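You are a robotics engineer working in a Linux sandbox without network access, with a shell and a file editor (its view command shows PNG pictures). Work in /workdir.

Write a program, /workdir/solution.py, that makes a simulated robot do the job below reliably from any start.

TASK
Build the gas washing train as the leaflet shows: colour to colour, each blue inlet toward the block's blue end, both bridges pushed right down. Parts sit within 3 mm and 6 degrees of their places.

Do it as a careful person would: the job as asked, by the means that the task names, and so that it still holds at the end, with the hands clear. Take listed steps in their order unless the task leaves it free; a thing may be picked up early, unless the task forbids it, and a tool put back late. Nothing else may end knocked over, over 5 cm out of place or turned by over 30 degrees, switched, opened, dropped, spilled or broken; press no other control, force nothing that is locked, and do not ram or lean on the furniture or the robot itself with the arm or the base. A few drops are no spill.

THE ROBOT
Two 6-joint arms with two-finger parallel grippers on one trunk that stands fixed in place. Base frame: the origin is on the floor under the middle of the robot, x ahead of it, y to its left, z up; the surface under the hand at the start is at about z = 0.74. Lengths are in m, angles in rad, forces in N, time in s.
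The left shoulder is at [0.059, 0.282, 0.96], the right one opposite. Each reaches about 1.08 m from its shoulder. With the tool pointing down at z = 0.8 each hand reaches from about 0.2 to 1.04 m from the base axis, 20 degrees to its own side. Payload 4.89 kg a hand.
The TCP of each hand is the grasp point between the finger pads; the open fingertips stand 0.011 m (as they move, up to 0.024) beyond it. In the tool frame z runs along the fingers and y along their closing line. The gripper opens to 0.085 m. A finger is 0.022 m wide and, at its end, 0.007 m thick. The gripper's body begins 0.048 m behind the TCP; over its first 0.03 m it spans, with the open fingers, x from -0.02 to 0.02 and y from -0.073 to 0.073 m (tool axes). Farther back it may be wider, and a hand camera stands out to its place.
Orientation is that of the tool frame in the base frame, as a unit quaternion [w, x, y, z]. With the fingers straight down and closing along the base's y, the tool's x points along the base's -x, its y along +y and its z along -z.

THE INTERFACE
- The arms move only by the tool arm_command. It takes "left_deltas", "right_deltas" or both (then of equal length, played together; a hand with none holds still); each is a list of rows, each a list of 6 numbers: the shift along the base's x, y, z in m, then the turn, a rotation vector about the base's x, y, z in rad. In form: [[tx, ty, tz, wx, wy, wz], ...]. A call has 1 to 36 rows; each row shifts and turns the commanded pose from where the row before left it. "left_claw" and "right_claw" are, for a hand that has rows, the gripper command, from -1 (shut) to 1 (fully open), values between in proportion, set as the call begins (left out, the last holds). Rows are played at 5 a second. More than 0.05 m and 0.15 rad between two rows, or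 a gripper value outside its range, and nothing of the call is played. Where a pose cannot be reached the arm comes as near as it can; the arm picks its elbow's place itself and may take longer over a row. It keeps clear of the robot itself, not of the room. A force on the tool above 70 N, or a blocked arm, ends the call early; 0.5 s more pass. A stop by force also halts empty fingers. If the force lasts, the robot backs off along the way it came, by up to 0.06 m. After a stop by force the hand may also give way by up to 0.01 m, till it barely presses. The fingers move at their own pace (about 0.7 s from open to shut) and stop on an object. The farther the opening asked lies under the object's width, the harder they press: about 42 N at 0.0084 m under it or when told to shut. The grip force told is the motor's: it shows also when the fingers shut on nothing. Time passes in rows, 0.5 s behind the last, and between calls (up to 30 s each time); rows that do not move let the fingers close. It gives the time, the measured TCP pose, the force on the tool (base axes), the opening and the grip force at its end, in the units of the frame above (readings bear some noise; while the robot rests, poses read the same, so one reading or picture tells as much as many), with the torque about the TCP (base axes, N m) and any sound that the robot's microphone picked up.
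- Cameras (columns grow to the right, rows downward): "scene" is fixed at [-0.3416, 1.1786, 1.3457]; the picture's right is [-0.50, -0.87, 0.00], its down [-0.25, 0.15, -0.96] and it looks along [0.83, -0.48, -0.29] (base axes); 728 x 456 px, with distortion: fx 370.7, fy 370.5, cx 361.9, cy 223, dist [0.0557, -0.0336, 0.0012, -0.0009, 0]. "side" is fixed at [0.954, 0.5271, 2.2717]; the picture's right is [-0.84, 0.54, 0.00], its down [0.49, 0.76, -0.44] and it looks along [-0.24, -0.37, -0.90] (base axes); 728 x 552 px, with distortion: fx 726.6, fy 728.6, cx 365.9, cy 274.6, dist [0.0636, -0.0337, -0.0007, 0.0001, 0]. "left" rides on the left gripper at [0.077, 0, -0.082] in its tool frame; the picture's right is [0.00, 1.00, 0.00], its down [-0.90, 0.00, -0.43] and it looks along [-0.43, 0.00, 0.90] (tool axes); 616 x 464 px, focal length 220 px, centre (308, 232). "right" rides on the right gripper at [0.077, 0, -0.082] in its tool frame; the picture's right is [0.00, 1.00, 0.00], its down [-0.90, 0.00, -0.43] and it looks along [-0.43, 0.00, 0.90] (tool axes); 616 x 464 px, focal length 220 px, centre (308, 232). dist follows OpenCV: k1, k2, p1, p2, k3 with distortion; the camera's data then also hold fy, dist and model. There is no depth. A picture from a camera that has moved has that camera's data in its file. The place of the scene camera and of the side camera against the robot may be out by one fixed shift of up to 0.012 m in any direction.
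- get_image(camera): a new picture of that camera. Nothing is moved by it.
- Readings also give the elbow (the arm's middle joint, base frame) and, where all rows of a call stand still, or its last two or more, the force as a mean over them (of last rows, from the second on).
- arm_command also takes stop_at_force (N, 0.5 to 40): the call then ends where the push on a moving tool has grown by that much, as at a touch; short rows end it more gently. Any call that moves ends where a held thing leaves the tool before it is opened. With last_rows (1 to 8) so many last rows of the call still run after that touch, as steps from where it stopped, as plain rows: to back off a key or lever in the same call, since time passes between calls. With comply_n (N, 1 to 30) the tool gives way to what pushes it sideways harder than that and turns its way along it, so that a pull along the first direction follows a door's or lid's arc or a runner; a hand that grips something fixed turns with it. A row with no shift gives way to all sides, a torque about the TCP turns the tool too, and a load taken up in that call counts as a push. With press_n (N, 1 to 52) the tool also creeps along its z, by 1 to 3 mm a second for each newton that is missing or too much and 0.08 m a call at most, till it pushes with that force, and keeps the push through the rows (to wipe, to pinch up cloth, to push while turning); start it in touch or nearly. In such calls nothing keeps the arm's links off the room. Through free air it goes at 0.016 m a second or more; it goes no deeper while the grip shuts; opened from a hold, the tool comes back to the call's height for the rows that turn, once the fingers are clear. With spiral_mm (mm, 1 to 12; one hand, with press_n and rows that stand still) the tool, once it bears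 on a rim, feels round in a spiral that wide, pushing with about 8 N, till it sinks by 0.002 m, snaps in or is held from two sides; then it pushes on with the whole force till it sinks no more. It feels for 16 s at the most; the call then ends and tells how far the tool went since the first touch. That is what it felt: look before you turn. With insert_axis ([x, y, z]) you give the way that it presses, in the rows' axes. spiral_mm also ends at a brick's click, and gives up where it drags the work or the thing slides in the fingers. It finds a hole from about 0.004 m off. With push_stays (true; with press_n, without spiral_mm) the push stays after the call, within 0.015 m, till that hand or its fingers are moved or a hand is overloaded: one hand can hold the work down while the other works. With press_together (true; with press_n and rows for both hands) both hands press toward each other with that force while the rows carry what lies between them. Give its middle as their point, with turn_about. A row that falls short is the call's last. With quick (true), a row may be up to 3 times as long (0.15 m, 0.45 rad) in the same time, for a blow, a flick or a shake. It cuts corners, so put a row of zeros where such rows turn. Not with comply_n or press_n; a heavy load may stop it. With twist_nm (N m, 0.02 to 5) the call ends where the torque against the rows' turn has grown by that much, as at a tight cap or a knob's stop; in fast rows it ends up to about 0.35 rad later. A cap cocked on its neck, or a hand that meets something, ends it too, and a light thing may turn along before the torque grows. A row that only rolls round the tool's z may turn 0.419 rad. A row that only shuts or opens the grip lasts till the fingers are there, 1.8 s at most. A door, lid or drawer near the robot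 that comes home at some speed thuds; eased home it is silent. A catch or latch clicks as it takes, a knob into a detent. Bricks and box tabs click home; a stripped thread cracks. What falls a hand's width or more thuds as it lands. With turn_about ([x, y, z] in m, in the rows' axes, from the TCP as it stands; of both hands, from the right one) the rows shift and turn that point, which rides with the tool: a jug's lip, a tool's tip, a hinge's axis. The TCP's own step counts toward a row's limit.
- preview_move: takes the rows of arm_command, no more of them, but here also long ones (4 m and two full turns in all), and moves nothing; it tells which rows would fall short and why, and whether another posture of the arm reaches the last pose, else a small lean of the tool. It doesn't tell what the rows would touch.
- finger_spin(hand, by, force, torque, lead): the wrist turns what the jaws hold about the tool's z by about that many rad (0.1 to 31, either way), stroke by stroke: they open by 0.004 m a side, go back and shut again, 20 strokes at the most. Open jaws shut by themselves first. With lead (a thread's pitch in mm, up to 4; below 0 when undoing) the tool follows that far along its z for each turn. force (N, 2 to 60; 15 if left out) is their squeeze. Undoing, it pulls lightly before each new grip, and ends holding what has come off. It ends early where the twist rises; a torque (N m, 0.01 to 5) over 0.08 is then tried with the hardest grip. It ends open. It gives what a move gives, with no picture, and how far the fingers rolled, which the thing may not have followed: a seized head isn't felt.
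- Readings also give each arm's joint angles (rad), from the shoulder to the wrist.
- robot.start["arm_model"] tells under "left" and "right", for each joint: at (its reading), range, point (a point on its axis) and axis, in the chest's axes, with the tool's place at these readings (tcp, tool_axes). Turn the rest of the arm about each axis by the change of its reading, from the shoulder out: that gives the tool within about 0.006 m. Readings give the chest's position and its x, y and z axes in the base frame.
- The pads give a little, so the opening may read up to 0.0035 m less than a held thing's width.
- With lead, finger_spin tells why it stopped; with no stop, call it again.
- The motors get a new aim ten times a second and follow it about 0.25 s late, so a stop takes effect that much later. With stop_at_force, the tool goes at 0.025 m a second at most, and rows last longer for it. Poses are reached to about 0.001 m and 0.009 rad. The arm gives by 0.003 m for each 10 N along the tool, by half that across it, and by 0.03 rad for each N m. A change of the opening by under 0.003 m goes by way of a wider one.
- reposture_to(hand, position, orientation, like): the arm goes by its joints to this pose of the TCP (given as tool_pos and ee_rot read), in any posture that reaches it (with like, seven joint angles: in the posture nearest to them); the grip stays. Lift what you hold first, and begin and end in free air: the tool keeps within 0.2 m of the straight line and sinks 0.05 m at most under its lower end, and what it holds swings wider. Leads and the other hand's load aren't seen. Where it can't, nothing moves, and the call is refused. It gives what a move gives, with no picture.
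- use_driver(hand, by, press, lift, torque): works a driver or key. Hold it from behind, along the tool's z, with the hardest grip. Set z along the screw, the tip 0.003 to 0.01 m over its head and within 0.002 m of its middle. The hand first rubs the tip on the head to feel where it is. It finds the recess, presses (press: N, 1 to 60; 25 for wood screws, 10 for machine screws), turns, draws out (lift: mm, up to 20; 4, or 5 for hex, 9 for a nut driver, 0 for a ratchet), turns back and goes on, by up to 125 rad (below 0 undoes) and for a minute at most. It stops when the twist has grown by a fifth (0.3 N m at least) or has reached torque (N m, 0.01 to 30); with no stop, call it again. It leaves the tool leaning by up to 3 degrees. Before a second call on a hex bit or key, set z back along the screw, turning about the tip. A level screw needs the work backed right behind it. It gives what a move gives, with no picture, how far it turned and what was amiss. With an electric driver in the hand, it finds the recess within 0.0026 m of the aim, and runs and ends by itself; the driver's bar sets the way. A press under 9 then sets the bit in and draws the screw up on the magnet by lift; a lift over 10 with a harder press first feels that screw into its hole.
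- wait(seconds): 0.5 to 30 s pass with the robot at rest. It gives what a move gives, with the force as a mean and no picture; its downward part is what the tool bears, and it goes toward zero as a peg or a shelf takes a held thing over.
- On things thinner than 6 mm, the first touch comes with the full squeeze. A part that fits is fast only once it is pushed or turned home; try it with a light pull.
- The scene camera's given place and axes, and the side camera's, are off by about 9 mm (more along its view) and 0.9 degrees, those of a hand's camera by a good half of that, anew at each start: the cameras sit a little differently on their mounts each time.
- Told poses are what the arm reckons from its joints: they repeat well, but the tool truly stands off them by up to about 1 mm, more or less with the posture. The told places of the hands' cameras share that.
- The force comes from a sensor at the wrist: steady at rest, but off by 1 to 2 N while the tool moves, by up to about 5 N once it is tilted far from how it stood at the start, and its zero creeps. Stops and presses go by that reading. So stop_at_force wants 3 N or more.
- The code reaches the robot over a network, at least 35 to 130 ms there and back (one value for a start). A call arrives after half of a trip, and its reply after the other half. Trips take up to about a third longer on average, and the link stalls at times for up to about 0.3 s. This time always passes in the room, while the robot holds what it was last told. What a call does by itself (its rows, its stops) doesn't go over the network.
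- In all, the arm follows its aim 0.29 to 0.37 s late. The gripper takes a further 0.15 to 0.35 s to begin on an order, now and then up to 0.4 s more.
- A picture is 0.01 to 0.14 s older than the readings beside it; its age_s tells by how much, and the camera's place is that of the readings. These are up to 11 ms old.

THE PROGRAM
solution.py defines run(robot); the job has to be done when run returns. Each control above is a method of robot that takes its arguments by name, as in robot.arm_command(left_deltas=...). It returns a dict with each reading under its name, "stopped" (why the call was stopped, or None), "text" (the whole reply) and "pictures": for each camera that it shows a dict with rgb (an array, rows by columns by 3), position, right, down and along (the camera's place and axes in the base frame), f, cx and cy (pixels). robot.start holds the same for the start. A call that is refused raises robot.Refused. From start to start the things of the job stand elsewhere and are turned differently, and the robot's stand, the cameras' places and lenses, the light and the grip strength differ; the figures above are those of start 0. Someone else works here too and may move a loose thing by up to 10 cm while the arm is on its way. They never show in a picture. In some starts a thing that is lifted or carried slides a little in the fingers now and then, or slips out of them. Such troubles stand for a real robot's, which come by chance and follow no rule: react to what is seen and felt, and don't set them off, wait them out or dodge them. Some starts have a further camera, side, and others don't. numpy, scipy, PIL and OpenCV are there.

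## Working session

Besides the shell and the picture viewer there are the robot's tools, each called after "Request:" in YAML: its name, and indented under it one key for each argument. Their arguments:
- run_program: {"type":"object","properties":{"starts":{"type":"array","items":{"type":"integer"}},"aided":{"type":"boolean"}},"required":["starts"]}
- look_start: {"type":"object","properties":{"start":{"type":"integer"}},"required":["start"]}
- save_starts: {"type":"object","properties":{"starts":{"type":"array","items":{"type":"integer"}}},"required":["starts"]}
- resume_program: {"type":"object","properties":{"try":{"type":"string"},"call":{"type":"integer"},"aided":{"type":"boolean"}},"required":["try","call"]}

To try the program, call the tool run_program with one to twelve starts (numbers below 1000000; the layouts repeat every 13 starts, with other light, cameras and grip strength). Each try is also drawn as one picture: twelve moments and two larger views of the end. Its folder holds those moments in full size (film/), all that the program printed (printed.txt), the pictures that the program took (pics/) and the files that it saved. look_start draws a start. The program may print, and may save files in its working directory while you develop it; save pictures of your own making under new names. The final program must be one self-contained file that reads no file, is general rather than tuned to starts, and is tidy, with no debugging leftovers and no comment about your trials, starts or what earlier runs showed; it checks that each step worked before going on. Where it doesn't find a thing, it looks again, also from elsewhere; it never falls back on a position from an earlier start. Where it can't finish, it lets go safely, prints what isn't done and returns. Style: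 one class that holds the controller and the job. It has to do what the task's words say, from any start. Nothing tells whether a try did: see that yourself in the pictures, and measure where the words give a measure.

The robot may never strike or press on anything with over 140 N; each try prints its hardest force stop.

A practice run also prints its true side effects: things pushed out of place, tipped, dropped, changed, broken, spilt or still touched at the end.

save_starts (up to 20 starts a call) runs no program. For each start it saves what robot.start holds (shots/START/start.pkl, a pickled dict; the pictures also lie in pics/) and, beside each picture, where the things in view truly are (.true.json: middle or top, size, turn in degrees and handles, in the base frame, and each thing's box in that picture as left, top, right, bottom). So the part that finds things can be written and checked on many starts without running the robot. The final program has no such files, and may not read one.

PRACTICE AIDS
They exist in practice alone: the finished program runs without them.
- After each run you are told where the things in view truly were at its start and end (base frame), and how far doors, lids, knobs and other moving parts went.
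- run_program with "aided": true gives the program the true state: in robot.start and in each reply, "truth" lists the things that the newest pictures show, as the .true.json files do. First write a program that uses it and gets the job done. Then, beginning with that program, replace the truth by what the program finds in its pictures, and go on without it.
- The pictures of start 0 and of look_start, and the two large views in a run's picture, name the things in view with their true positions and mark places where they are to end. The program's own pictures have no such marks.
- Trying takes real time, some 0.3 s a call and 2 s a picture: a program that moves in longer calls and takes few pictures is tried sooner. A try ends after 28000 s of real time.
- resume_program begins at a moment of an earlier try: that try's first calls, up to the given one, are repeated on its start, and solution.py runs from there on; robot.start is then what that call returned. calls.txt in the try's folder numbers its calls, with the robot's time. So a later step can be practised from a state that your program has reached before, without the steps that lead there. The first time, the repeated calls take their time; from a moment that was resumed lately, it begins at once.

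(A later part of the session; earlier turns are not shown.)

Request:
run_program:
  starts: [30,31,32,34,35,36,37,26]
  aided: true

```text
start 30: the program ran to its end; ended at 586 s after 225 calls; force stops 0; side effects: none; picture: runs/016_start30/film.png
truly, at the start (base frame, m): bottle block middle [0.641, -0.14, 0.757], turned -46.0 degrees; red banded gas bottle middle [0.622, -0.315, 0.792], turned -5.0 degrees; red bottle head middle [0.672, 0.216, 0.756], turned 18.0 degrees; yellow banded gas bottle middle [0.471, -0.129, 0.792], turned -36.0 degrees; yellow bottle head middle [0.574, 0.047, 0.823], turned -45.0 degrees; green banded gas bottle middle [0.483, 0.039, 0.792], turned -43.0 degrees; green bottle head middle [0.613, 0.087, 0.823], turned -45.0 degrees; glass bridge middle [0.641, 0.003, 0.781], turned 45.0 degrees; glass bridge middle [0.66, 0.178, 0.763], turned -45.0 degrees; head rack middle [0.638, 0.062, 0.79], turned -45.0 degrees; right hotplate plug middle [0.663, 0.494, 0.786], turned -45.0 degrees; gas train leaflet middle [0.957, -0.075, 0.873], turned -82.0 degrees
truly, at the end (base frame, m): bottle block middle [0.641, -0.14, 0.757], turned -46.0 degrees; red banded gas bottle middle [0.59, -0.088, 0.801], turned 144.0 degrees; red bottle head middle [0.59, -0.087, 0.857], turned -43.0 degrees; yellow banded gas bottle middle [0.644, -0.142, 0.801], turned -82.0 degrees; yellow bottle head middle [0.574, 0.047, 0.823], turned -45.0 degrees; green banded gas bottle middle [0.696, -0.196, 0.801], turned -90.0 degrees; green bottle head middle [0.613, 0.087, 0.823], turned -45.0 degrees; glass bridge middle [0.641, 0.003, 0.781], turned 45.0 degrees; glass bridge middle [0.66, 0.178, 0.763], turned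 -45.0 degrees
Looking again: the green head has moved.
Looking again: the rack has moved.
Looking again: the block has moved.
Looking again: the block has moved.
Looking again: the block has moved.
Not done: red head, yellow head, green head, bridge, bridge not in place.
real time 779 s, cpu 114 s

start 31: the program ran to its end; ended at 422 s after 146 calls; force stops 0; side effects: none; picture: runs/016_start31/film.png
truly, at the start (base frame, m): bottle block middle [0.338, -0.527, 0.757], turned 93.0 degrees; red banded gas bottle middle [0.27, -0.727, 0.792], turned 178.0 degrees; red bottle head middle [0.518, -0.596, 0.756], turned -120.0 degrees; yellow banded gas bottle middle [0.415, -0.316, 0.792], turned 170.0 degrees; yellow bottle head middle [0.72, -0.35, 0.754], turned -55.0 degrees; green banded gas bottle middle [0.31, -0.36, 0.792], turned -90.0 degrees; green bottle head middle [0.467, -0.329, 0.754], turned 128.0 degrees; glass bridge middle [0.505, -0.451, 0.781], turned 0.0 degrees; glass bridge middle [0.592, -0.424, 0.775], turned 14.0 degrees
truly, at the end (base frame, m): bottle block middle [0.338, -0.527, 0.757], turned 93.0 degrees; red banded gas bottle middle [0.343, -0.601, 0.801], turned -89.0 degrees; red bottle head middle [0.518, -0.596, 0.756], turned -120.0 degrees; yellow banded gas bottle middle [0.415, -0.316, 0.792], turned 170.0 degrees; yellow bottle head middle [0.72, -0.35, 0.754], turned -55.0 degrees; green banded gas bottle middle [0.31, -0.36, 0.792], turned -90.0 degrees; green bottle head middle [0.467, -0.329, 0.754], turned 128.0 degrees; glass bridge middle [0.505, -0.451, 0.781], turned 0.0 degrees; glass bridge middle [0.592, -0.424, 0.775], turned 14.0 degrees; head rack middle [0.545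, -0.408, 0.79], turned -90.0 degrees
Looking again: the yellow bottle has moved.
Looking again: the yellow bottle has moved.
Looking again: the bridge has moved.
Looking again: the bridge has moved.
Looking again: the bridge has moved.
Not done: yellow bottle, green bottle, red head, yellow head, green head, bridge, bridge not in place.
real time 482 s, cpu 112 s

start 32: the program ran to its end; ended at 702 s after 260 calls; force stops 0; side effects: none; picture: runs/016_start32/film.png
truly, at the start (base frame, m): bottle block middle [0.39, -0.567, 0.757], turned -93.0 degrees; red banded gas bottle middle [0.358, -0.783, 0.792], turned -103.0 degrees; red bottle head middle [0.782, -0.428, 0.756], turned -102.0 degrees; yellow banded gas bottle middle [0.302, -0.584, 0.792], turned 160.0 degrees; yellow bottle head middle [0.332, -0.458, 0.754], turned 177.0 degrees; green banded gas bottle middle [0.337, -0.33, 0.792], turned -158.0 degrees; green bottle head middle [0.67, -0.312, 0.754], turned -80.0 degrees; glass bridge middle [0.505, -0.451, 0.781], turned 0.0 degrees; glass bridge middle [0.543, -0.42, 0.775], turned -175.0 degrees; head rack middle [0.545, -0.408, 0.79], turned -90.0 degrees; right hotplate plug middle [0.868, -0.12, 0.786], turned -90.0 degrees; gas train leaflet middle [0.717, -0.723, 0.873], turned -128.0 degrees
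truly, at the end (base frame, m): bottle block middle [0.39, -0.567, 0.757], turned -93.0 degrees; red banded gas bottle middle [0.394, -0.494, 0.801], turned -1.0 degrees; red bottle head middle [0.394, -0.494, 0.857], turned -93.0 degrees; yellow banded gas bottle middle [0.39, -0.57, 0.801], turned 67.0 degrees; yellow bottle head middle [0.323, -0.464, 0.756], turned -168.0 degrees; green banded gas bottle middle [0.387, -0.646, 0.801], turned -52.0 degrees; green bottle head middle [0.67, -0.312, 0.754], turned -80.0 degrees; glass bridge middle [0.505, -0.451, 0.781], turned 0.0 degrees; glass bridge middle [0.543, -0.42, 0.775], turned -175.0 degrees; head rack middle [0.545, -0.408, 0.79], turned -90.0 degrees
Looking again: the yellow bottle has moved.
Looking again: the fingers met something at the yellow head.
Looking again: the fingers missed the yellow head.
Looking again: the block is not where it was seen.
Looking again: the fingers missed the yellow head.
Not done: yellow head, green head, bridge, bridge not in place.
real time 832 s, cpu 125 s

start 34: the program ran to its end; ended at 603 s after 251 calls; force stops 0; side effects: none; picture: runs/016_start34/film.png
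truly, at the start (base frame, m): bottle block middle [0.665, -0.213, 0.757], turned -54.0 degrees; red banded gas bottle middle [0.879, -0.356, 0.792], turned 30.0 degrees; red bottle head middle [0.49, -0.148, 0.756], turned 49.0 degrees; yellow banded gas bottle middle [0.563, -0.247, 0.792], turned 142.0 degrees; yellow bottle head middle [0.524, -0.053, 0.754], turned -44.0 degrees; green banded gas bottle middle [0.495, -0.211, 0.792], turned -5.0 degrees; green bottle head middle [0.838, 0.115, 0.754], turned 129.0 degrees; glass bridge middle [0.695, -0.065, 0.781], turned 40.0 degrees; glass bridge middle [0.732, 0.004, 0.775], turned 74.0 degrees; head rack middle [0.698, -0.006, 0.79], turned -50.0 degrees; right hotplate plug middle [0.734, 0.423, 0.786], turned -45.0 degrees
truly, at the end (base frame, m): bottle block middle [0.665, -0.213, 0.757], turned -54.0 degrees; red banded gas bottle middle [0.622, -0.153, 0.801], turned -25.0 degrees; red bottle head middle [0.622, -0.152, 0.857], turned -55.0 degrees; yellow banded gas bottle middle [0.666, -0.214, 0.801], turned -77.0 degrees; yellow bottle head middle [0.666, -0.213, 0.837], turned -54.0 degrees; green banded gas bottle middle [0.712, -0.276, 0.801], turned 137.0 degrees; green bottle head middle [0.711, -0.276, 0.837], turned -55.0 degrees; glass bridge middle [0.644, -0.183, 0.915], turned 126.0 degrees; glass bridge middle [0.689, -0.245, 0.915], turned -54.0 degrees
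The gas washing train is built.
real time 754 s, cpu 53 s

start 35: the program ran to its end; ended at 402 s after 129 calls; force stops 0; side effects: none; picture: runs/016_start35/film.png
truly, at the start (base frame, m): bottle block middle [0.646, -0.121, 0.757], turned -90.0 degrees; red banded gas bottle middle [0.669, -0.422, 0.792], turned 145.0 degrees; red bottle head middle [0.87, 0.089, 0.757], turned 90.0 degrees; yellow banded gas bottle middle [0.555, 0.016, 0.792], turned -138.0 degrees; yellow bottle head middle [0.736, 0.04, 0.823], turned -88.0 degrees; green banded gas bottle middle [0.533, -0.22, 0.792], turned -177.0 degrees; green bottle head middle [0.792, 0.042, 0.823], turned -88.0 degrees; glass bridge middle [0.756, -0.038, 0.781], turned 2.0 degrees; glass bridge middle [0.889, -0.015, 0.77], turned -132.0 degrees; head rack middle [0.794, 0.007, 0.79], turned -88.0 degrees; gas train leaflet middle [0.951, -0.315, 0.873], turned -121.0 degrees
truly, at the end (base frame, m): bottle block middle [0.646, -0.121, 0.757], turned -90.0 degrees; red banded gas bottle middle [0.646, -0.048, 0.801], turned -107.0 degrees; red bottle head middle [0.87, 0.089, 0.757], turned 90.0 degrees; yellow banded gas bottle middle [0.555, 0.016, 0.792], turned -138.0 degrees; yellow bottle head middle [0.736, 0.04, 0.823], turned -88.0 degrees; green banded gas bottle middle [0.533, -0.22, 0.792], turned -177.0 degrees; green bottle head middle [0.792, 0.042, 0.823], turned -88.0 degrees; glass bridge middle [0.756, -0.038, 0.781], turned 2.0 degrees; glass bridge middle [0.889, -0.015, 0.77], turned -132.0 degrees
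Looking again: the yellow bottle has moved.
Looking again: the yellow bottle has moved.
Looking again: the yellow bottle has moved.
Looking again: the yellow bottle has moved.
Looking again: the yellow bottle has moved.
Not done: yellow bottle, green bottle, red head, yellow head, green head, bridge, bridge not in place.
real time 471 s, cpu 120 s

start 36: the program ran to its end; ended at 752 s after 279 calls; force stops 0; side effects: none; picture: runs/016_start36/film.png
truly, at the start (base frame, m): bottle block middle [0.406, -0.533, 0.757], turned -89.0 degrees; red banded gas bottle middle [0.319, -0.374, 0.792], turned 69.0 degrees; red bottle head middle [0.761, -0.281, 0.756], turned -86.0 degrees; yellow banded gas bottle middle [0.406, -0.287, 0.792], turned 148.0 degrees; yellow bottle head middle [0.339, -0.28, 0.756], turned -134.0 degrees; green banded gas bottle middle [0.317, -0.603, 0.792], turned 123.0 degrees; green bottle head middle [0.545, -0.322, 0.823], turned -90.0 degrees; glass bridge middle [0.505, -0.401, 0.781], turned 0.0 degrees; glass bridge middle [0.585, -0.401, 0.781], turned 0.0 degrees; head rack middle [0.545, -0.357, 0.79], turned -90.0 degrees; gas train leaflet middle [0.699, -0.667, 0.873], turned -130.0 degrees
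truly, at the end (base frame, m): bottle block middle [0.406, -0.533, 0.757], turned -89.0 degrees; red banded gas bottle middle [0.404, -0.458, 0.801], turned -146.0 degrees; red bottle head middle [0.404, -0.458, 0.857], turned -90.0 degrees; yellow banded gas bottle middle [0.405, -0.534, 0.801], turned 60.0 degrees; yellow bottle head middle [0.405, -0.534, 0.837], turned 53.0 degrees; green banded gas bottle middle [0.407, -0.611, 0.801], turned 26.0 degrees; green bottle head middle [0.545, -0.322, 0.823], turned -90.0 degrees; glass bridge middle [0.505, -0.401, 0.781], turned 0.0 degrees; glass bridge middle [0.585, -0.401, 0.781], turned 0.0 degrees; head rack middle [0.545, -0.357, 0.79], turned -90.0 degrees
Looking again: the block has moved.
Looking again: the block has moved.
Looking again: the block has moved.
Looking again: the block has moved.
Looking again: the block has moved.
Not done: yellow head, green head, bridge, bridge not in place.
real time 1013 s, cpu 110 s

start 37: the program ran to its end; ended at 519 s after 185 calls; force stops 0; side effects: none; picture: runs/016_start37/film.png
truly, at the start (base frame, m): bottle block middle [0.377, -0.555, 0.757], turned -86.0 degrees; red banded gas bottle middle [0.296, -0.841, 0.792], turned -147.0 degrees; red bottle head middle [0.751, -0.327, 0.756], turned -72.0 degrees; yellow banded gas bottle middle [0.331, -0.358, 0.792], turned 153.0 degrees; yellow bottle head middle [0.291, -0.494, 0.753], turned 118.0 degrees; green banded gas bottle middle [0.28, -0.431, 0.792], turned -56.0 degrees; green bottle head middle [0.426, -0.44, 0.754], turned -142.0 degrees; glass bridge middle [0.509, -0.418, 0.775], turned -145.0 degrees; glass bridge middle [0.592, -0.441, 0.781], turned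 4.0 degrees; head rack middle [0.55, -0.4, 0.79], turned -86.0 degrees; gas train leaflet middle [0.668, -0.732, 0.873], turned -131.0 degrees
truly, at the end (base frame, m): bottle block middle [0.376, -0.555, 0.757], turned -85.0 degrees; red banded gas bottle middle [0.37, -0.481, 0.801], turned -42.0 degrees; red bottle head middle [0.751, -0.327, 0.756], turned -72.0 degrees; yellow banded gas bottle middle [0.376, -0.557, 0.801], turned -106.0 degrees; yellow bottle head middle [0.291, -0.494, 0.753], turned 118.0 degrees; green banded gas bottle middle [0.525, -0.561, 0.792], turned -79.0 degrees; green bottle head middle [0.426, -0.44, 0.754], turned -142.0 degrees; glass bridge middle [0.509, -0.418, 0.775], turned -145.0 degrees; glass bridge middle [0.592, -0.441, 0.781], turned 4.0 degrees; head rack middle [0.55, -0.4, 0.79], turned -86.0 degrees
Looking again: the yellow bottle has moved.
Looking again: the bridge has moved.
Looking again: the yellow bottle has slipped.
Looking again: the green bottle has slipped.
Looking again: the green bottle has moved.
Not done: green bottle, red head, yellow head, green head, bridge, bridge not in place.
real time 710 s, cpu 120 s

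start 26: the program ran to its end; ended at 974 s after 392 calls; force stops 0; side effects: none; picture: runs/016_start26/film.png
truly, at the start (base frame, m): bottle block middle [0.598, -0.12, 0.757], turned -46.0 degrees; red banded gas bottle middle [0.841, -0.289, 0.792], turned -5.0 degrees; red bottle head middle [0.666, 0.128, 0.769], turned 60.0 degrees; yellow banded gas bottle middle [0.452, -0.092, 0.792], turned -15.0 degrees; yellow bottle head middle [0.426, -0.04, 0.753], turned 71.0 degrees; green banded gas bottle middle [0.571, -0.224, 0.792], turned -12.0 degrees; green bottle head middle [0.608, 0.206, 0.754], turned -7.0 degrees; glass bridge middle [0.604, 0.088, 0.775], turned -139.0 degrees; glass bridge middle [0.659, 0.261, 0.747], turned -34.0 degrees; right hotplate plug middle [0.628, 0.529, 0.786], turned -45.0 degrees; head rack middle [0.597, 0.09, 0.79], turned -42.0 degrees; ethanol wash bottle middle [0.726, 0.74, 0.99], turned -87.0 degrees; red wash bottle cap middle [0.73, 0.772, 1.046], turned -87.0 degrees; coil spring middle [0.666, 0.766, 0.915], turned -133.0 degrees
truly, at the end (base frame, m): bottle block middle [0.598, -0.12, 0.757], turned -46.0 degrees; red banded gas bottle middle [0.546, -0.067, 0.801], turned 145.0 degrees; red bottle head middle [0.546, -0.067, 0.857], turned -45.0 degrees; yellow banded gas bottle middle [0.601, -0.121, 0.801], turned 134.0 degrees; yellow bottle head middle [0.6, -0.121, 0.837], turned -46.0 degrees; green banded gas bottle middle [0.653, -0.176, 0.801], turned 138.0 degrees; green bottle head middle [0.653, -0.176, 0.837], turned -45.0 degrees; glass bridge middle [0.574, -0.095, 0.915], turned 136.0 degrees; glass bridge middle [0.712, -0.021, 0.747], turned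 -30.0 degrees
Looking again: the green head has moved.
Looking again: the green head has moved.
Looking again: the green head has moved.
Looking again: the green head has moved.
Looking again: the green head has moved.
Not done: green head, bridge not in place.
real time 1141 s, cpu 121 s
```

```bash
cd /workdir; for s in 30 31 32 35 36 37 26; do echo == $s; grep -B2 "SETBACK" runs/016_start$s/notes.txt | grep -v "^--" | sed 's/  */ /g; s/ tilt / t/; s/ yaw / y/; s/ sup / s/' | cut -c1-135 | grep -v "measure\|PLAN"; done
```

```text
== 30
[82 p33 t188] moved <green head [615.9 87.6 838.2] y-45.1 t0.8 s0.23/202>
[82 p33 t188] SETBACK the green head has moved
[105 p44 t254] hover <red head [671.5 213.7 757. ] y17.2 t88.9 s0.80/164> [-1.2 0.1 -0. 0.1 0.1 0. ]
[105 p44 t254] moved <rack [639.1 63.1 740. ] y-44.9 t0.2 s0.03/63>
[105 p44 t254] SETBACK the rack has moved
[155 p63 t390] gauge <red head [591.1 -83.7 883.1] y-46.7 t0.1 s0.78/180> 0.78 0.78 [-0.1 0.1 0. 1.4 2.5 -1.2]
[155 p63 t390] block <block [ 643.2 -140.9 740. ] y-46.8 t0.0 s0.03/61>
[155 p63 t390] SETBACK the block has moved
[179 p74 t459] gauge <red head [590.9 -83.8 883.6] y-47.2 t0.3 s0.79/184> 0.79 0.81 [-0. 0.1 -0.1 4.1 2.3 -7.9]
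[179 p74 t459] block <block [ 643.3 -140.8 740. ] y-46.7 t0.0 s0.10/60>
[179 p74 t459] SETBACK the block has moved
[221 p90 t573] gauge <red head [591. -84.2 883. ] y-46.7 t0.3 s0.76/195> 0.76 0.76 [ -0.2 -0.5 -0.1 -10. -2.9 32.4]
[221 p90 t573] block <block [ 643.3 -140.6 740. ] y-46.8 t0.0 s0.11/63>
[221 p90 t573] SETBACK the block has moved
== 31
[65 p30 t176] hover <yellow bottle [ 414.2 -312.5 740. ] y0.0 t0.0 s0.12/17> [ 0.1 -0. 0. 0. 0.1 0. ]
[65 p30 t176] SETBACK the yellow bottle has moved
[87 p40 t248] hover <yellow bottle [ 412.7 -312.3 740. ] y-0.0 t0.0 s0.00/17> [ 0. -0. -0. 0. 0. -0.]
[87 p40 t248] SETBACK the yellow bottle has moved
[106 p49 t304] moved <bridge [ 504.5 -445.8 760.2] y-179.0 t1.0 s0.06/72>
[106 p49 t304] SETBACK the bridge has moved
[125 p58 t359] moved <bridge [ 504.2 -445.1 759.2] y1.3 t1.5 s0.09/75>
[125 p58 t359] SETBACK the bridge has moved
[144 p67 t411] moved <bridge [ 504.4 -445.5 759.8] y1.2 t1.2 s0.07/60>
[144 p67 t411] SETBACK the bridge has moved
== 32
[42 p19 t124] hover <yellow bottle [ 301.5 -585. 740. ] y0.0 t0.0 s0.00/20> [ 0. 0. 0. -0. 0. 0.]
[42 p19 t124] SETBACK the yellow bottle has moved
[179 p68 t465] hover <yellow head [ 334. -474.8 759.1] y-178.8 t85.7 s0.84/112> [ 0.4 0.1 -0.3 -0. 0. -0. ]
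[180 p68 t468] move 16 6 [0.3361, -0.4364, 0.7912] F [-0.2, -0.6, 0.2] w 0.0221 stopped in row 14 F 
[180 p68 t468] SETBACK the fingers met something at the yellow head
[203 p79 t538] hover <yellow head [ 333.8 -474.8 759.4] y-178.2 t86.1 s0.84/113> [ 0.4 0.2 -0.4 -0.1 -0. -0.1]
[205 p79 t544] move 1 None [0.3338, -0.4374, 0.776] F [0.1, 0.0, 2.0] w 0 
[205 p79 t544] SETBACK the fingers missed the yellow head
[228 p89 t616] calibrated <block [ 390.2 -570.1 740. ] y-92.7 t0.0 s0.00/0> [0. 0. 0. 0. 0. 0.] 0
[228 p89 t616] SETBACK the block is not where it was seen
[255 p102 t686] hover <yellow head [ 327.2 -478.4 760.3] y-172.6 t91.5 s0.66/202> [-0.1 0.4 0.3 -0.2 -0.2 -0.2]
[257 p102 t692] move 1 None [0.3247, -0.4433, 0.7814] F [-0.1, 0.2, 1.1] w 0 
[257 p102 t692] SETBACK the fingers missed the yellow head
== 35
[43 p19 t127] hover <yellow bottle [554. 15.2 740.1] y-0.0 t0.0 s0.21/28> [ 0.4 0.5 0.1 -0.5 0.4 0. ]
[43 p19 t127] SETBACK the yellow bottle has moved
[64 p29 t194] hover <yellow bottle [553.8 15.4 740.1] y-0.0 t0.0 s0.21/28> [ 0.4 0.5 0.1 -0.5 0.5 0. ]
[64 p29 t194] SETBACK the yellow bottle has moved
[85 p39 t262] hover <yellow bottle [553.3 15. 740. ] y0.0 t0.0 s0.04/28> [ 0.2 0.2 0. -0.2 0.2 0. ]
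[85 p39 t262] SETBACK the yellow bottle has moved
[106 p49 t329] hover <yellow bottle [553.5 14.9 740. ] y0.0 t0.0 s0.00/28> [ 0.2 0.2 0. -0.2 0.2 0. ]
[106 p49 t329] SETBACK the yellow bottle has moved
[127 p59 t393] hover <yellow bottle [553.7 15. 740.1] y-0.0 t0.0 s0.11/27> [ 0.4 0.4 0.1 -0.4 0.4 0. ]
[127 p59 t393] SETBACK the yellow bottle has moved
== 36
[152 p57 t374] gauge <yellow head [ 404.5 -536.1 885.4] y74.8 t0.3 s0.66/184> 0.66 0.66 [ 0. -0. 0. -1.9 -4.4 -3.6]
[152 p57 t374] block <block [ 404.8 -534.9 743.5] y-90.1 t0.0 s0.26/66>
[152 p57 t374] SETBACK the block has moved
[177 p68 t445] gauge <yellow head [ 403.7 -536.5 886.4] y74.9 t0.1 s0.70/183> 0.70 0.70 [ 0.2 -0. -0.1 -2.2 -5.9 -1.7]
[177 p68 t445] block <block [ 404.2 -534.8 743.6] y-90.0 t0.0 s0.30/64>
[177 p68 t445] SETBACK the block has moved
[215 p82 t556] gauge <yellow head [ 403. -533.5 957.4] y59.6 t0.3 s0.79/187> 0.79 0.82 [ 0.4 0.1 1. -4.4 -0.2 -25.6]
[215 p82 t556] block <block [ 404.2 -534.4 743.5] y-89.9 t0.0 s0.11/53>
[215 p82 t556] SETBACK the block has moved
[237 p91 t624] gauge <yellow head [ 402.5 -534.7 952.5] y55.8 t4.0 s0.83/181> 0.21 0.83 [ -1.2 -0.1 -5.5 -3.9 -78.4 -74.1]
[237 p91 t624] block <block [ 404.1 -534.6 743.5] y-89.8 t0.0 s0.15/52>
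[237 p91 t624] SETBACK the block has moved
[275 p105 t736] gauge <yellow head [ 404.6 -534.1 958.2] y59.7 t0.4 s0.78/186> 0.78 0.80 [ 0.9 0.1 1.2 -3.5 1.9 -38.6]
[275 p105 t736] block <block [ 404.2 -534.6 743.5] y-89.7 t0.0 s0.25/52>
[275 p105 t736] SETBACK the block has moved
== 37
[44 p20 t132] hover <yellow bottle [ 333. -357. 739.9] y-0.0 t0.0 s0.11/27> [-0.2 -0.2 0. 0.2 -0.2 -0. ]
[44 p20 t132] SETBACK the yellow bottle has moved
[71 p33 t204] moved <bridge [ 509.7 -417.1 753.5] y35.1 t11.2 s0.22/123>
[71 p33 t204] SETBACK the bridge has moved
[102 p47 t284] move 1 None [0.3313, -0.3597, 0.8138] F [0.1, 0.2, 0.8] w 0.0412 
[104 p48 t285] gauge <yellow bottle [ 331.5 -359.2 761. ] y-0.1 t0.1 s0.22/106> 0.22 0.28 [-0. 0. -2.2 -0. 0. 0. ]
[104 p48 t285] SETBACK the yellow bottle has slipped
[153 p66 t417] move 1 None [0.2809, -0.4319, 0.8175] F [0.0, 0.3, 0.4] w 0.0416 
[155 p67 t420] gauge <green bottle [ 278. -431. 796.2] y3.6 t0.2 s0.00/18> 0.00 0.00 [0. 0. 0. 0. 0. 0.]
[155 p67 t420] SETBACK the green bottle has slipped
[183 p78 t509] hover <green bottle [ 526.4 -559.3 740. ] y-30.0 t0.0 s0.29/28> [-0.3 0. 0. -0. -0.3 -0. ]
[183 p78 t509] SETBACK the green bottle has moved
== 26
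[317 p115 t784] ADJUST <green head [ 654.8 -175.8 855.9] y-45.2 t0.0 s0.00/0>
[319 p116 t789] hover <green head [ 654.8 -175.9 855.9] y-45.2 t0.0 s0.11/125> [-0. -0.1 -0. 0. 0. 0. ]
[319 p116 t789] SETBACK the green head has moved
[335 p124 t821] ADJUST <green head [ 654.9 -175.8 855.9] y-45.1 t0.0 s0.00/0>
[337 p125 t834] hover <green head [ 654.9 -175.9 855.9] y-45.1 t0.0 s0.13/125> [-0.1 -0.1 -0. 0. -0. 0. ]
[337 p125 t834] SETBACK the green head has moved
[355 p134 t879] hover <green head [ 654.8 -175.8 855.9] y-45.2 t0.0 s0.14/125> [-0.1 -0. 0. -0. -0. 0. ]
[355 p134 t879] SETBACK the green head has moved
[373 p143 t923] hover <green head [ 655. -176.1 855.8] y-45.2 t0.0 s0.14/125> [ 0. -0.1 -0. 0. 0. 0. ]
[373 p143 t923] SETBACK the green head has moved
[391 p152 t967] hover <green head [ 654.9 -175.7 855.9] y-45.2 t0.0 s0.11/125> [-0. -0. 0. 0. -0. 0.]
[391 p152 t967] SETBACK the green head has moved
```

```bash
cd /workdir; ls; ls dev; wc -l dev/core.py dev/kin.py dev/parts.py dev/search.py dev/space.py dev/main.py; ls runs | tail -15
```

```text
dev
pics
runs
shots
sidecrop.py
solution.py
start0
v
__pycache__
build.py
core.py
devrun.py
du.py
ed.py
fin.py
kin.py
main.py
mock.py
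models0.py
mont.py
n.sh
parts.py
search.py
space.py
t1.py
t10.py
t11.py
t12.py
t13.py
t14.py
t15.py
t16.py
t17.py
t18.py
t19.py
t2.py
t20.py
t21.py
t22.py
t23.py
t24.py
t3.py
t4.py
t5.py
t6.py
t7.py
t8.py
t9.py
truth.py
x_drop.py
x_prev.py
xl.py
  310 dev/core.py
   63 dev/kin.py
  108 dev/parts.py
  180 dev/search.py
  204 dev/space.py
  893 dev/main.py
 1758 total
012_start3
013_start1
013_start2
013_start3
013_start9
014_start1
015_start3
016_start26
016_start30
016_start31
016_start32
016_start34
016_start35
016_start36
016_start37
```

```bash
cd /workdir; cat dev/core.py
```

```text
import functools
import itertools
from types import SimpleNamespace as Record

import cv2
import numpy as np
from scipy import ndimage
from scipy.spatial.transform import Rotation

X, Y, Z = np.eye(3)
MM = 0.001
FREE = 1.0
TINTS = {"pale red": (0.82, -0.41, -0.41), "pale yellow": (0.53, 0.27, -0.8), "pale green": (-0.63, 0.77, -0.14)}


def frame(rotation=np.eye(3), position=(0, 0, 0)):
    pose = np.eye(4)
    pose[:3, :3] = rotation
    pose[:3, 3] = position
    return pose


def turn(vector):
    return Rotation.from_rotvec(vector).as_matrix()


def shift(vector):
    return frame(position=vector)


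def twist(six):
    return frame(turn(six[3:]), six[:3])


def upright(position, yaw):
    return frame(turn(Z * yaw), position)


def yaw_of(pose):
    return np.arctan2(pose[1, 0], pose[0, 0])


def tilt_of(pose):
    return np.arccos(np.clip(pose[2, 2], -1, 1))


def invert(pose):
    return np.linalg.inv(pose)


def apply(pose, points):
    return np.asarray(points) @ pose[:3, :3].T + pose[:3, 3]


def unit(vectors):
    vectors = np.asarray(vectors, float)
    return vectors / (np.linalg.norm(vectors, axis=-1, keepdims=True) + 1e-12)


def ring(count):
    angles = np.arange(count) * 2 * np.pi / count
    return np.c_[np.cos(angles), np.sin(angles), np.zeros(count)]


def solid(points, sides, skin, pose, tone=None, clear=False):
    """A convex piece: its corners, its faces, closer bounds with bevels, and points spread over its surface."""
    normals = np.vstack([ring(sides), Z, -Z, unit(ring(8) + Z), unit(ring(8) - Z), ring(4) @ turn(Z * np.pi / 4)])
    points, normals = apply(pose, points), normals @ pose[:3, :3].T
    centre, bounds = (points.min(0) + points.max(0)) / 2, np.c_[normals, -(points @ normals.T).max(0)]
    return Record(points=points, planes=bounds[:sides + 2], bounds=bounds, skin=apply(pose, skin), tone=tone,
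                  clear=clear, centre=centre, radius=np.linalg.norm(points - centre, axis=1).max())


def lathe(profile, x=0.0, y=0.0, z=0.0, lean=0.0, tone=None, clear=False):
    """A round piece from (radius, height) pairs in millimetres, its axis leaning toward x."""
    radii, heights = np.array(profile).T * MM
    points = np.vstack([ring(36) * radius + Z * height for radius, height in zip(radii, heights)])
    skin = np.vstack([ring(int(radii.max() / MM) + 2) * np.interp(height, heights, radii) + Z * height
                      for height in np.linspace(heights[0], heights[-1], int(np.ptp(heights) / (6 * MM)) + 2)])
    return solid(points, 12, skin, frame(turn(Y * np.radians(lean)), np.array([x, y, z]) * MM), tone, clear)


def box(xs, ys, zs, pose=np.eye(4)):
    points = np.array(list(itertools.product(xs, ys, zs))) * MM
    return solid(points, 4, points, pose)


def edge_marks(corners, tone=None, normal=Z, closed=True, step=4.0):
    """Samples of a flat outline that runs anticlockwise round its normal: point, way out, normal."""
    corners = np.array(corners, float)
    rows = []
    for a, b in list(zip(corners, np.roll(corners, -1, 0)))[:None if closed else -1]:
        count = max(1, int(np.linalg.norm(b - a) / step))
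        out = unit(np.cross(b - a, normal))
        rows += [np.r_[(a + (b - a) * (i + 0.5) / count) * MM, out, normal] for i in range(count)]
    return Record(rows=np.array(rows), tone=tone)


def rectangle_marks(xs, ys, z, tone=None, step=4.0):
    return edge_marks([(xs[i], ys[j], z) for i, j in ((0, 0), (1, 0), (1, 1), (0, 1))], tone, step=step)


def circle_marks(x, y, z, radius, tone=None, count=24):
    out = ring(count)
    return Record(rows=np.c_[(out * radius + (x, y, z)) * MM, out, np.tile(Z, (count, 1))], tone=tone)


def band_marks(radius, zs, tone, count=72):
    out = ring(count)
    rows = [np.c_[(out * radius + Z * z) * MM, np.tile(way, (count, 1)), out] for z, way in zip(zs, (-Z, Z))]
    return Record(rows=np.vstack(rows), tone=tone)


def ramp(values, low, high):
    return np.clip((values - low) / (high - low), 0, 1)


def white_gains(rgb):
    pixels = cv2.blur(rgb, (5, 5)).reshape(-1, 3).astype(np.float32)
    top, low = pixels.max(1), pixels.min(1)
    pixels = pixels[(top < 245) & (top > 60) & (top - low < 0.22 * top)]
    if len(pixels) < 500:
        return np.ones(3, np.float32)
    bright = pixels[pixels[:, 1] >= np.quantile(pixels[:, 1], 0.85)]
    white = np.median(bright, axis=0)
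    return np.clip(white.mean() / white, 0.85, 1.18).astype(np.float32)


def tone_maps(image):
    hue, sat, val = cv2.split(cv2.cvtColor(cv2.GaussianBlur(image, (0, 0), 0.6), cv2.COLOR_RGB2HSV))
    lit = ramp(sat * val, 12, 24)

    def near(middle, width):
        return ramp(np.abs((hue - middle + 180) % 360 - 180), width + 8, width)

    maps = {"red": near(2, 14) * ramp(sat, 0.28, 0.45) * lit,
            "yellow": near(47, 10) * ramp(sat, 0.36, 0.52) * ramp(sat * val, 40, 70),
            "green": near(135, 28) * ramp(sat, 0.18, 0.33) * lit,
            "blue": near(226, 11) * ramp(sat, 0.42, 0.54) * lit,
            "white": ramp(sat, 0.3, 0.2) * ramp(val, 70, 130) * ramp(image[..., 0] / (image[..., 2] + 1), 0.9, 0.98)}
    return {tone: values.astype(np.float32) for tone, values in maps.items()}


def sample(image, pixels):
    shape = pixels.shape[:-1]
    flat = pixels.reshape(-1, 2).astype(np.float32)
    padded = np.zeros((-(-len(flat) // 512) * 512, 2), np.float32)
    padded[:len(flat)] = flat
    values = cv2.remap(image, padded.reshape(-1, 512, 2), None, cv2.INTER_LINEAR)
    return values.reshape(len(padded), *image.shape[2:])[:len(flat)].reshape(shape + image.shape[2:])


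def camera_pose(view):
    return view.told @ view.trim


def project(view, local):
    depth = np.maximum(local[..., 2:], 0.01)
    return local[..., :2] / depth * view.focal + view.centre


def pixels_of(view, points):
    return project(view, apply(invert(camera_pose(view)), points))


def hidden(eye, points, parts, skip=None):
    """Which points have an opaque solid of the parts between themselves and the eye."""
    result = np.zeros(len(points), bool)
    for part in parts:
        back = invert(part.pose)
        start, rays = apply(back, eye), (points - eye) @ part.pose[:3, :3]
        lengths = np.linalg.norm(rays, axis=1)
        for body in part.solids:
            if body.clear or body is skip:
                continue
            to_centre = body.centre - start
            along = rays @ to_centre / lengths
            close = np.flatnonzero(to_centre @ to_centre - along ** 2 < body.radius ** 2)
            if not len(close):
                continue
            height = body.planes[:, :3] @ start + body.planes[:, 3] + 0.3 * MM
            slope = rays[close] @ body.planes[:, :3].T
            crossing = -height / np.where(np.abs(slope) < 1e-9, 1e-9, slope)
            enter = np.where(slope < -1e-9, crossing, 0).max(1)
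            leave = np.where(slope >= -1e-9, crossing, 9).min(1)
            result[close] |= (enter < leave) & (enter < 1 - 0.5 * MM / lengths[close])
    return result


def outlines(part, view, others):
    """Visible edge samples of a part: (tone, points in the base frame, pixels, normals in the picture)."""
    camera = camera_pose(view)
    eye, to_camera = camera[:3, 3], invert(camera) @ part.pose
    groups = []
    for body in part.solids:
        local = apply(to_camera, body.points)
        end_on = abs(unit(local.mean(0)) @ to_camera[:3, 2]) > 0.7
        if body.tone is None or local[:, 2].min() < 0.02 or part.kind == "bottle" and end_on:
            continue
        flat = project(view, local)
        order = cv2.convexHull(flat.astype(np.float32), returnPoints=False)[:, 0]
        order = np.r_[order, order[0]]
        steps = np.diff(flat[order], axis=0)
        run = np.r_[0, np.cumsum(np.linalg.norm(steps, axis=1) + 1e-9)]
        count = int(np.clip(run[-1] / 2.0, 8, 70))
        at = (np.arange(count) + 0.5) * run[-1] / count
        side = np.searchsorted(run, at) - 1
        share = ((at - run[side]) / (run[side + 1] - run[side]))[:, None]
        points = body.points[order[side]] * (1 - share) + body.points[order[side + 1]] * share
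        groups.append((body, body.tone, points, unit(steps[side][:, ::-1] * (1, -1))))
    for marks in part.marks:
        points, out, normal = np.split(marks.rows, 3, axis=1)
        facing = np.sum(unit(apply(invert(part.pose), eye) - points) * normal, axis=1) > 0.25
        facing &= apply(to_camera, points)[:, 2] > 0.03
        points, out, normal = points[facing], out[facing], normal[facing]
        here, across, along = (project(view, apply(to_camera, points + step * MM))
                               for step in (0, out, np.cross(normal, out)))
        normals = unit((along - here)[:, ::-1] * (1, -1))
        normals *= np.sign(np.sum(normals * (across - here), axis=1, keepdims=True))
        groups.append((None, marks.tone, points, normals))
    found = []
    for body, tone, points, normals in groups:
        if not len(points):
            continue
        points = apply(part.pose, points)
        pixels = pixels_of(view, points)
        keep = sample(view.open, pixels) > 0.99
        keep[keep] = ~hidden(eye, points[keep], others + [part] * (part.kind != "bottle"), body)
        if keep.any():
            found.append((tone, points[keep], pixels[keep], normals[keep]))
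    return found


def find_edges(view, tone, pixels, normals, reach):
    """Along each normal, the offset in pixels of the best edge of that tone, and its strength."""
    offsets = np.arange(-reach - 2.5, reach + 2.51, 0.5)
    line = pixels[:, None] + normals[:, None] * offsets[:, None]
    colours = sample(view.image, line)
    contrast = np.linalg.norm(colours[:, 7:-3] - colours[:, 3:-7], axis=2)
    strength = contrast / (contrast + 25)
    if tone not in (None, "any"):
        inside = sample(view.maps[tone.removeprefix("pale ")], line)
        drop = inside[:, 2:-8] - inside[:, 8:-2]
        if tone in TINTS:
            tints = (colours - colours.mean(2, keepdims=True)) / (colours.sum(2, keepdims=True) + 30)
            own, change = tints[:, 2:-8], tints[:, 2:-8] - tints[:, 8:-2]
            drop = np.maximum(drop, ramp(change @ TINTS[tone], 0.02, 0.08) * ramp(unit(change) @ TINTS[tone], 0.6, 0.8)
                              * ramp(unit(own) @ TINTS[tone], 0.75, 0.9))
        if tone == "white":
            brighter = colours[:, 3:-7].min(2) > colours[:, 7:-3].min(2)
            drop = np.maximum(drop, 0.7 * inside[:, 2:-8] * brighter)
        strength = strength * np.clip(drop, 0, 1)
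    best = np.argmax(strength * np.exp(-0.5 * (offsets[5:-5] / (reach + 0.5)) ** 2), axis=1)
    rows = np.arange(len(best))
    window = colours[rows[:, None], best[:, None] + np.arange(11)]
    slopes = np.diff(window, axis=1)
    slopes = np.maximum(np.einsum("nkc,nc->nk", slopes, unit(slopes[:, 3:7].sum(1))), 0)
    slopes = np.maximum(slopes - 0.3 * slopes[:, 2:8].max(1, keepdims=True), 0) * (0.3, 0.7, 1, 1, 1, 1, 1, 1, 0.7, 0.3)
    fine = slopes @ (np.arange(10) - 4.5) / (slopes.sum(1) + 1e-6) * 0.5
    return offsets[best + 5] + fine, strength[rows, best]


def refine(parts, views, others=(), reaches=(5, 3, 2, 1.5), trim=None):
    """Fits the parts' poses to the edges in the views; with trim, a camera's mount too.

    part.slack holds how far each of its six freedoms may go, in the axes part.basis.
    Each part gets .support, the share of its visible outline that lies on an edge."""
    count = 6 * len(parts) + 6
    slack = np.concatenate([part.slack for part in parts] + [[6 * MM] * 3 + [0.012] * 3])
    stiffness = 1 / np.maximum(slack, 1e-7) ** 2
    total = np.zeros(count)
    for reach in reaches:
        rows, misses, weights, owners = [], [], [], []
        for view in views:
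            camera = camera_pose(view)
            for index, part in enumerate(parts):
                rest = [other for other in list(parts) + list(others) if other is not part]
                basis = part.pose @ part.basis
                for tone, points, pixels, normals in outlines(part, view, rest):
                    miss, strength = find_edges(view, tone, pixels, normals, reach)
                    local = apply(invert(camera), points)
                    pull = np.c_[normals, -np.sum(normals * local[:, :2], axis=1) / local[:, 2]]
                    pull *= view.focal / local[:, 2:]
                    own = pull @ camera[:3, :3].T @ basis[:3, :3]
                    row = np.zeros((len(points), count))
                    row[:, 6 * index:6 * index + 6] = np.c_[own, np.cross(apply(invert(basis), points), own)]
                    if view.trim is trim:
                        row[:, -6:] = -np.c_[pull, np.cross(local, pull)]
                    rows.append(row)
                    misses.append(miss)
                    weights.append(ramp(strength, 0.12, 0.45) * (0.6 if tone in ("white", "any", None) else 1))
                    owners.append(np.full(len(points), index))
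        if not rows:
            for part in parts:
                part.support, part.samples = 0.0, 0
            return
        rows, misses, weights, owners = (np.concatenate(a) for a in (rows, misses, weights, owners))
        step = np.zeros(count)
        for scale in np.array([1.0, 0.6, 0.4, 0.3, 0.3]) * reach:
            robust = weights / (1 + ((misses - rows @ step) / scale) ** 2) ** 2
            step = np.linalg.solve(rows.T @ (rows * robust[:, None]) + np.diag(stiffness),
                                   rows.T @ (robust * misses) - stiffness * total)
        total += step
        on_edge = (np.abs(misses - rows @ step) < 1.0) & (weights > 0.2)
        for index, part in enumerate(parts):
            part.pose = part.pose @ part.basis @ twist(step[6 * index:6 * index + 6]) @ invert(part.basis)
            part.samples = int(np.sum(owners == index))
            part.support = on_edge[owners == index].sum() / max(part.samples, 1)
        if trim is not None:
            trim[:] = trim @ twist(step[-6:])
```

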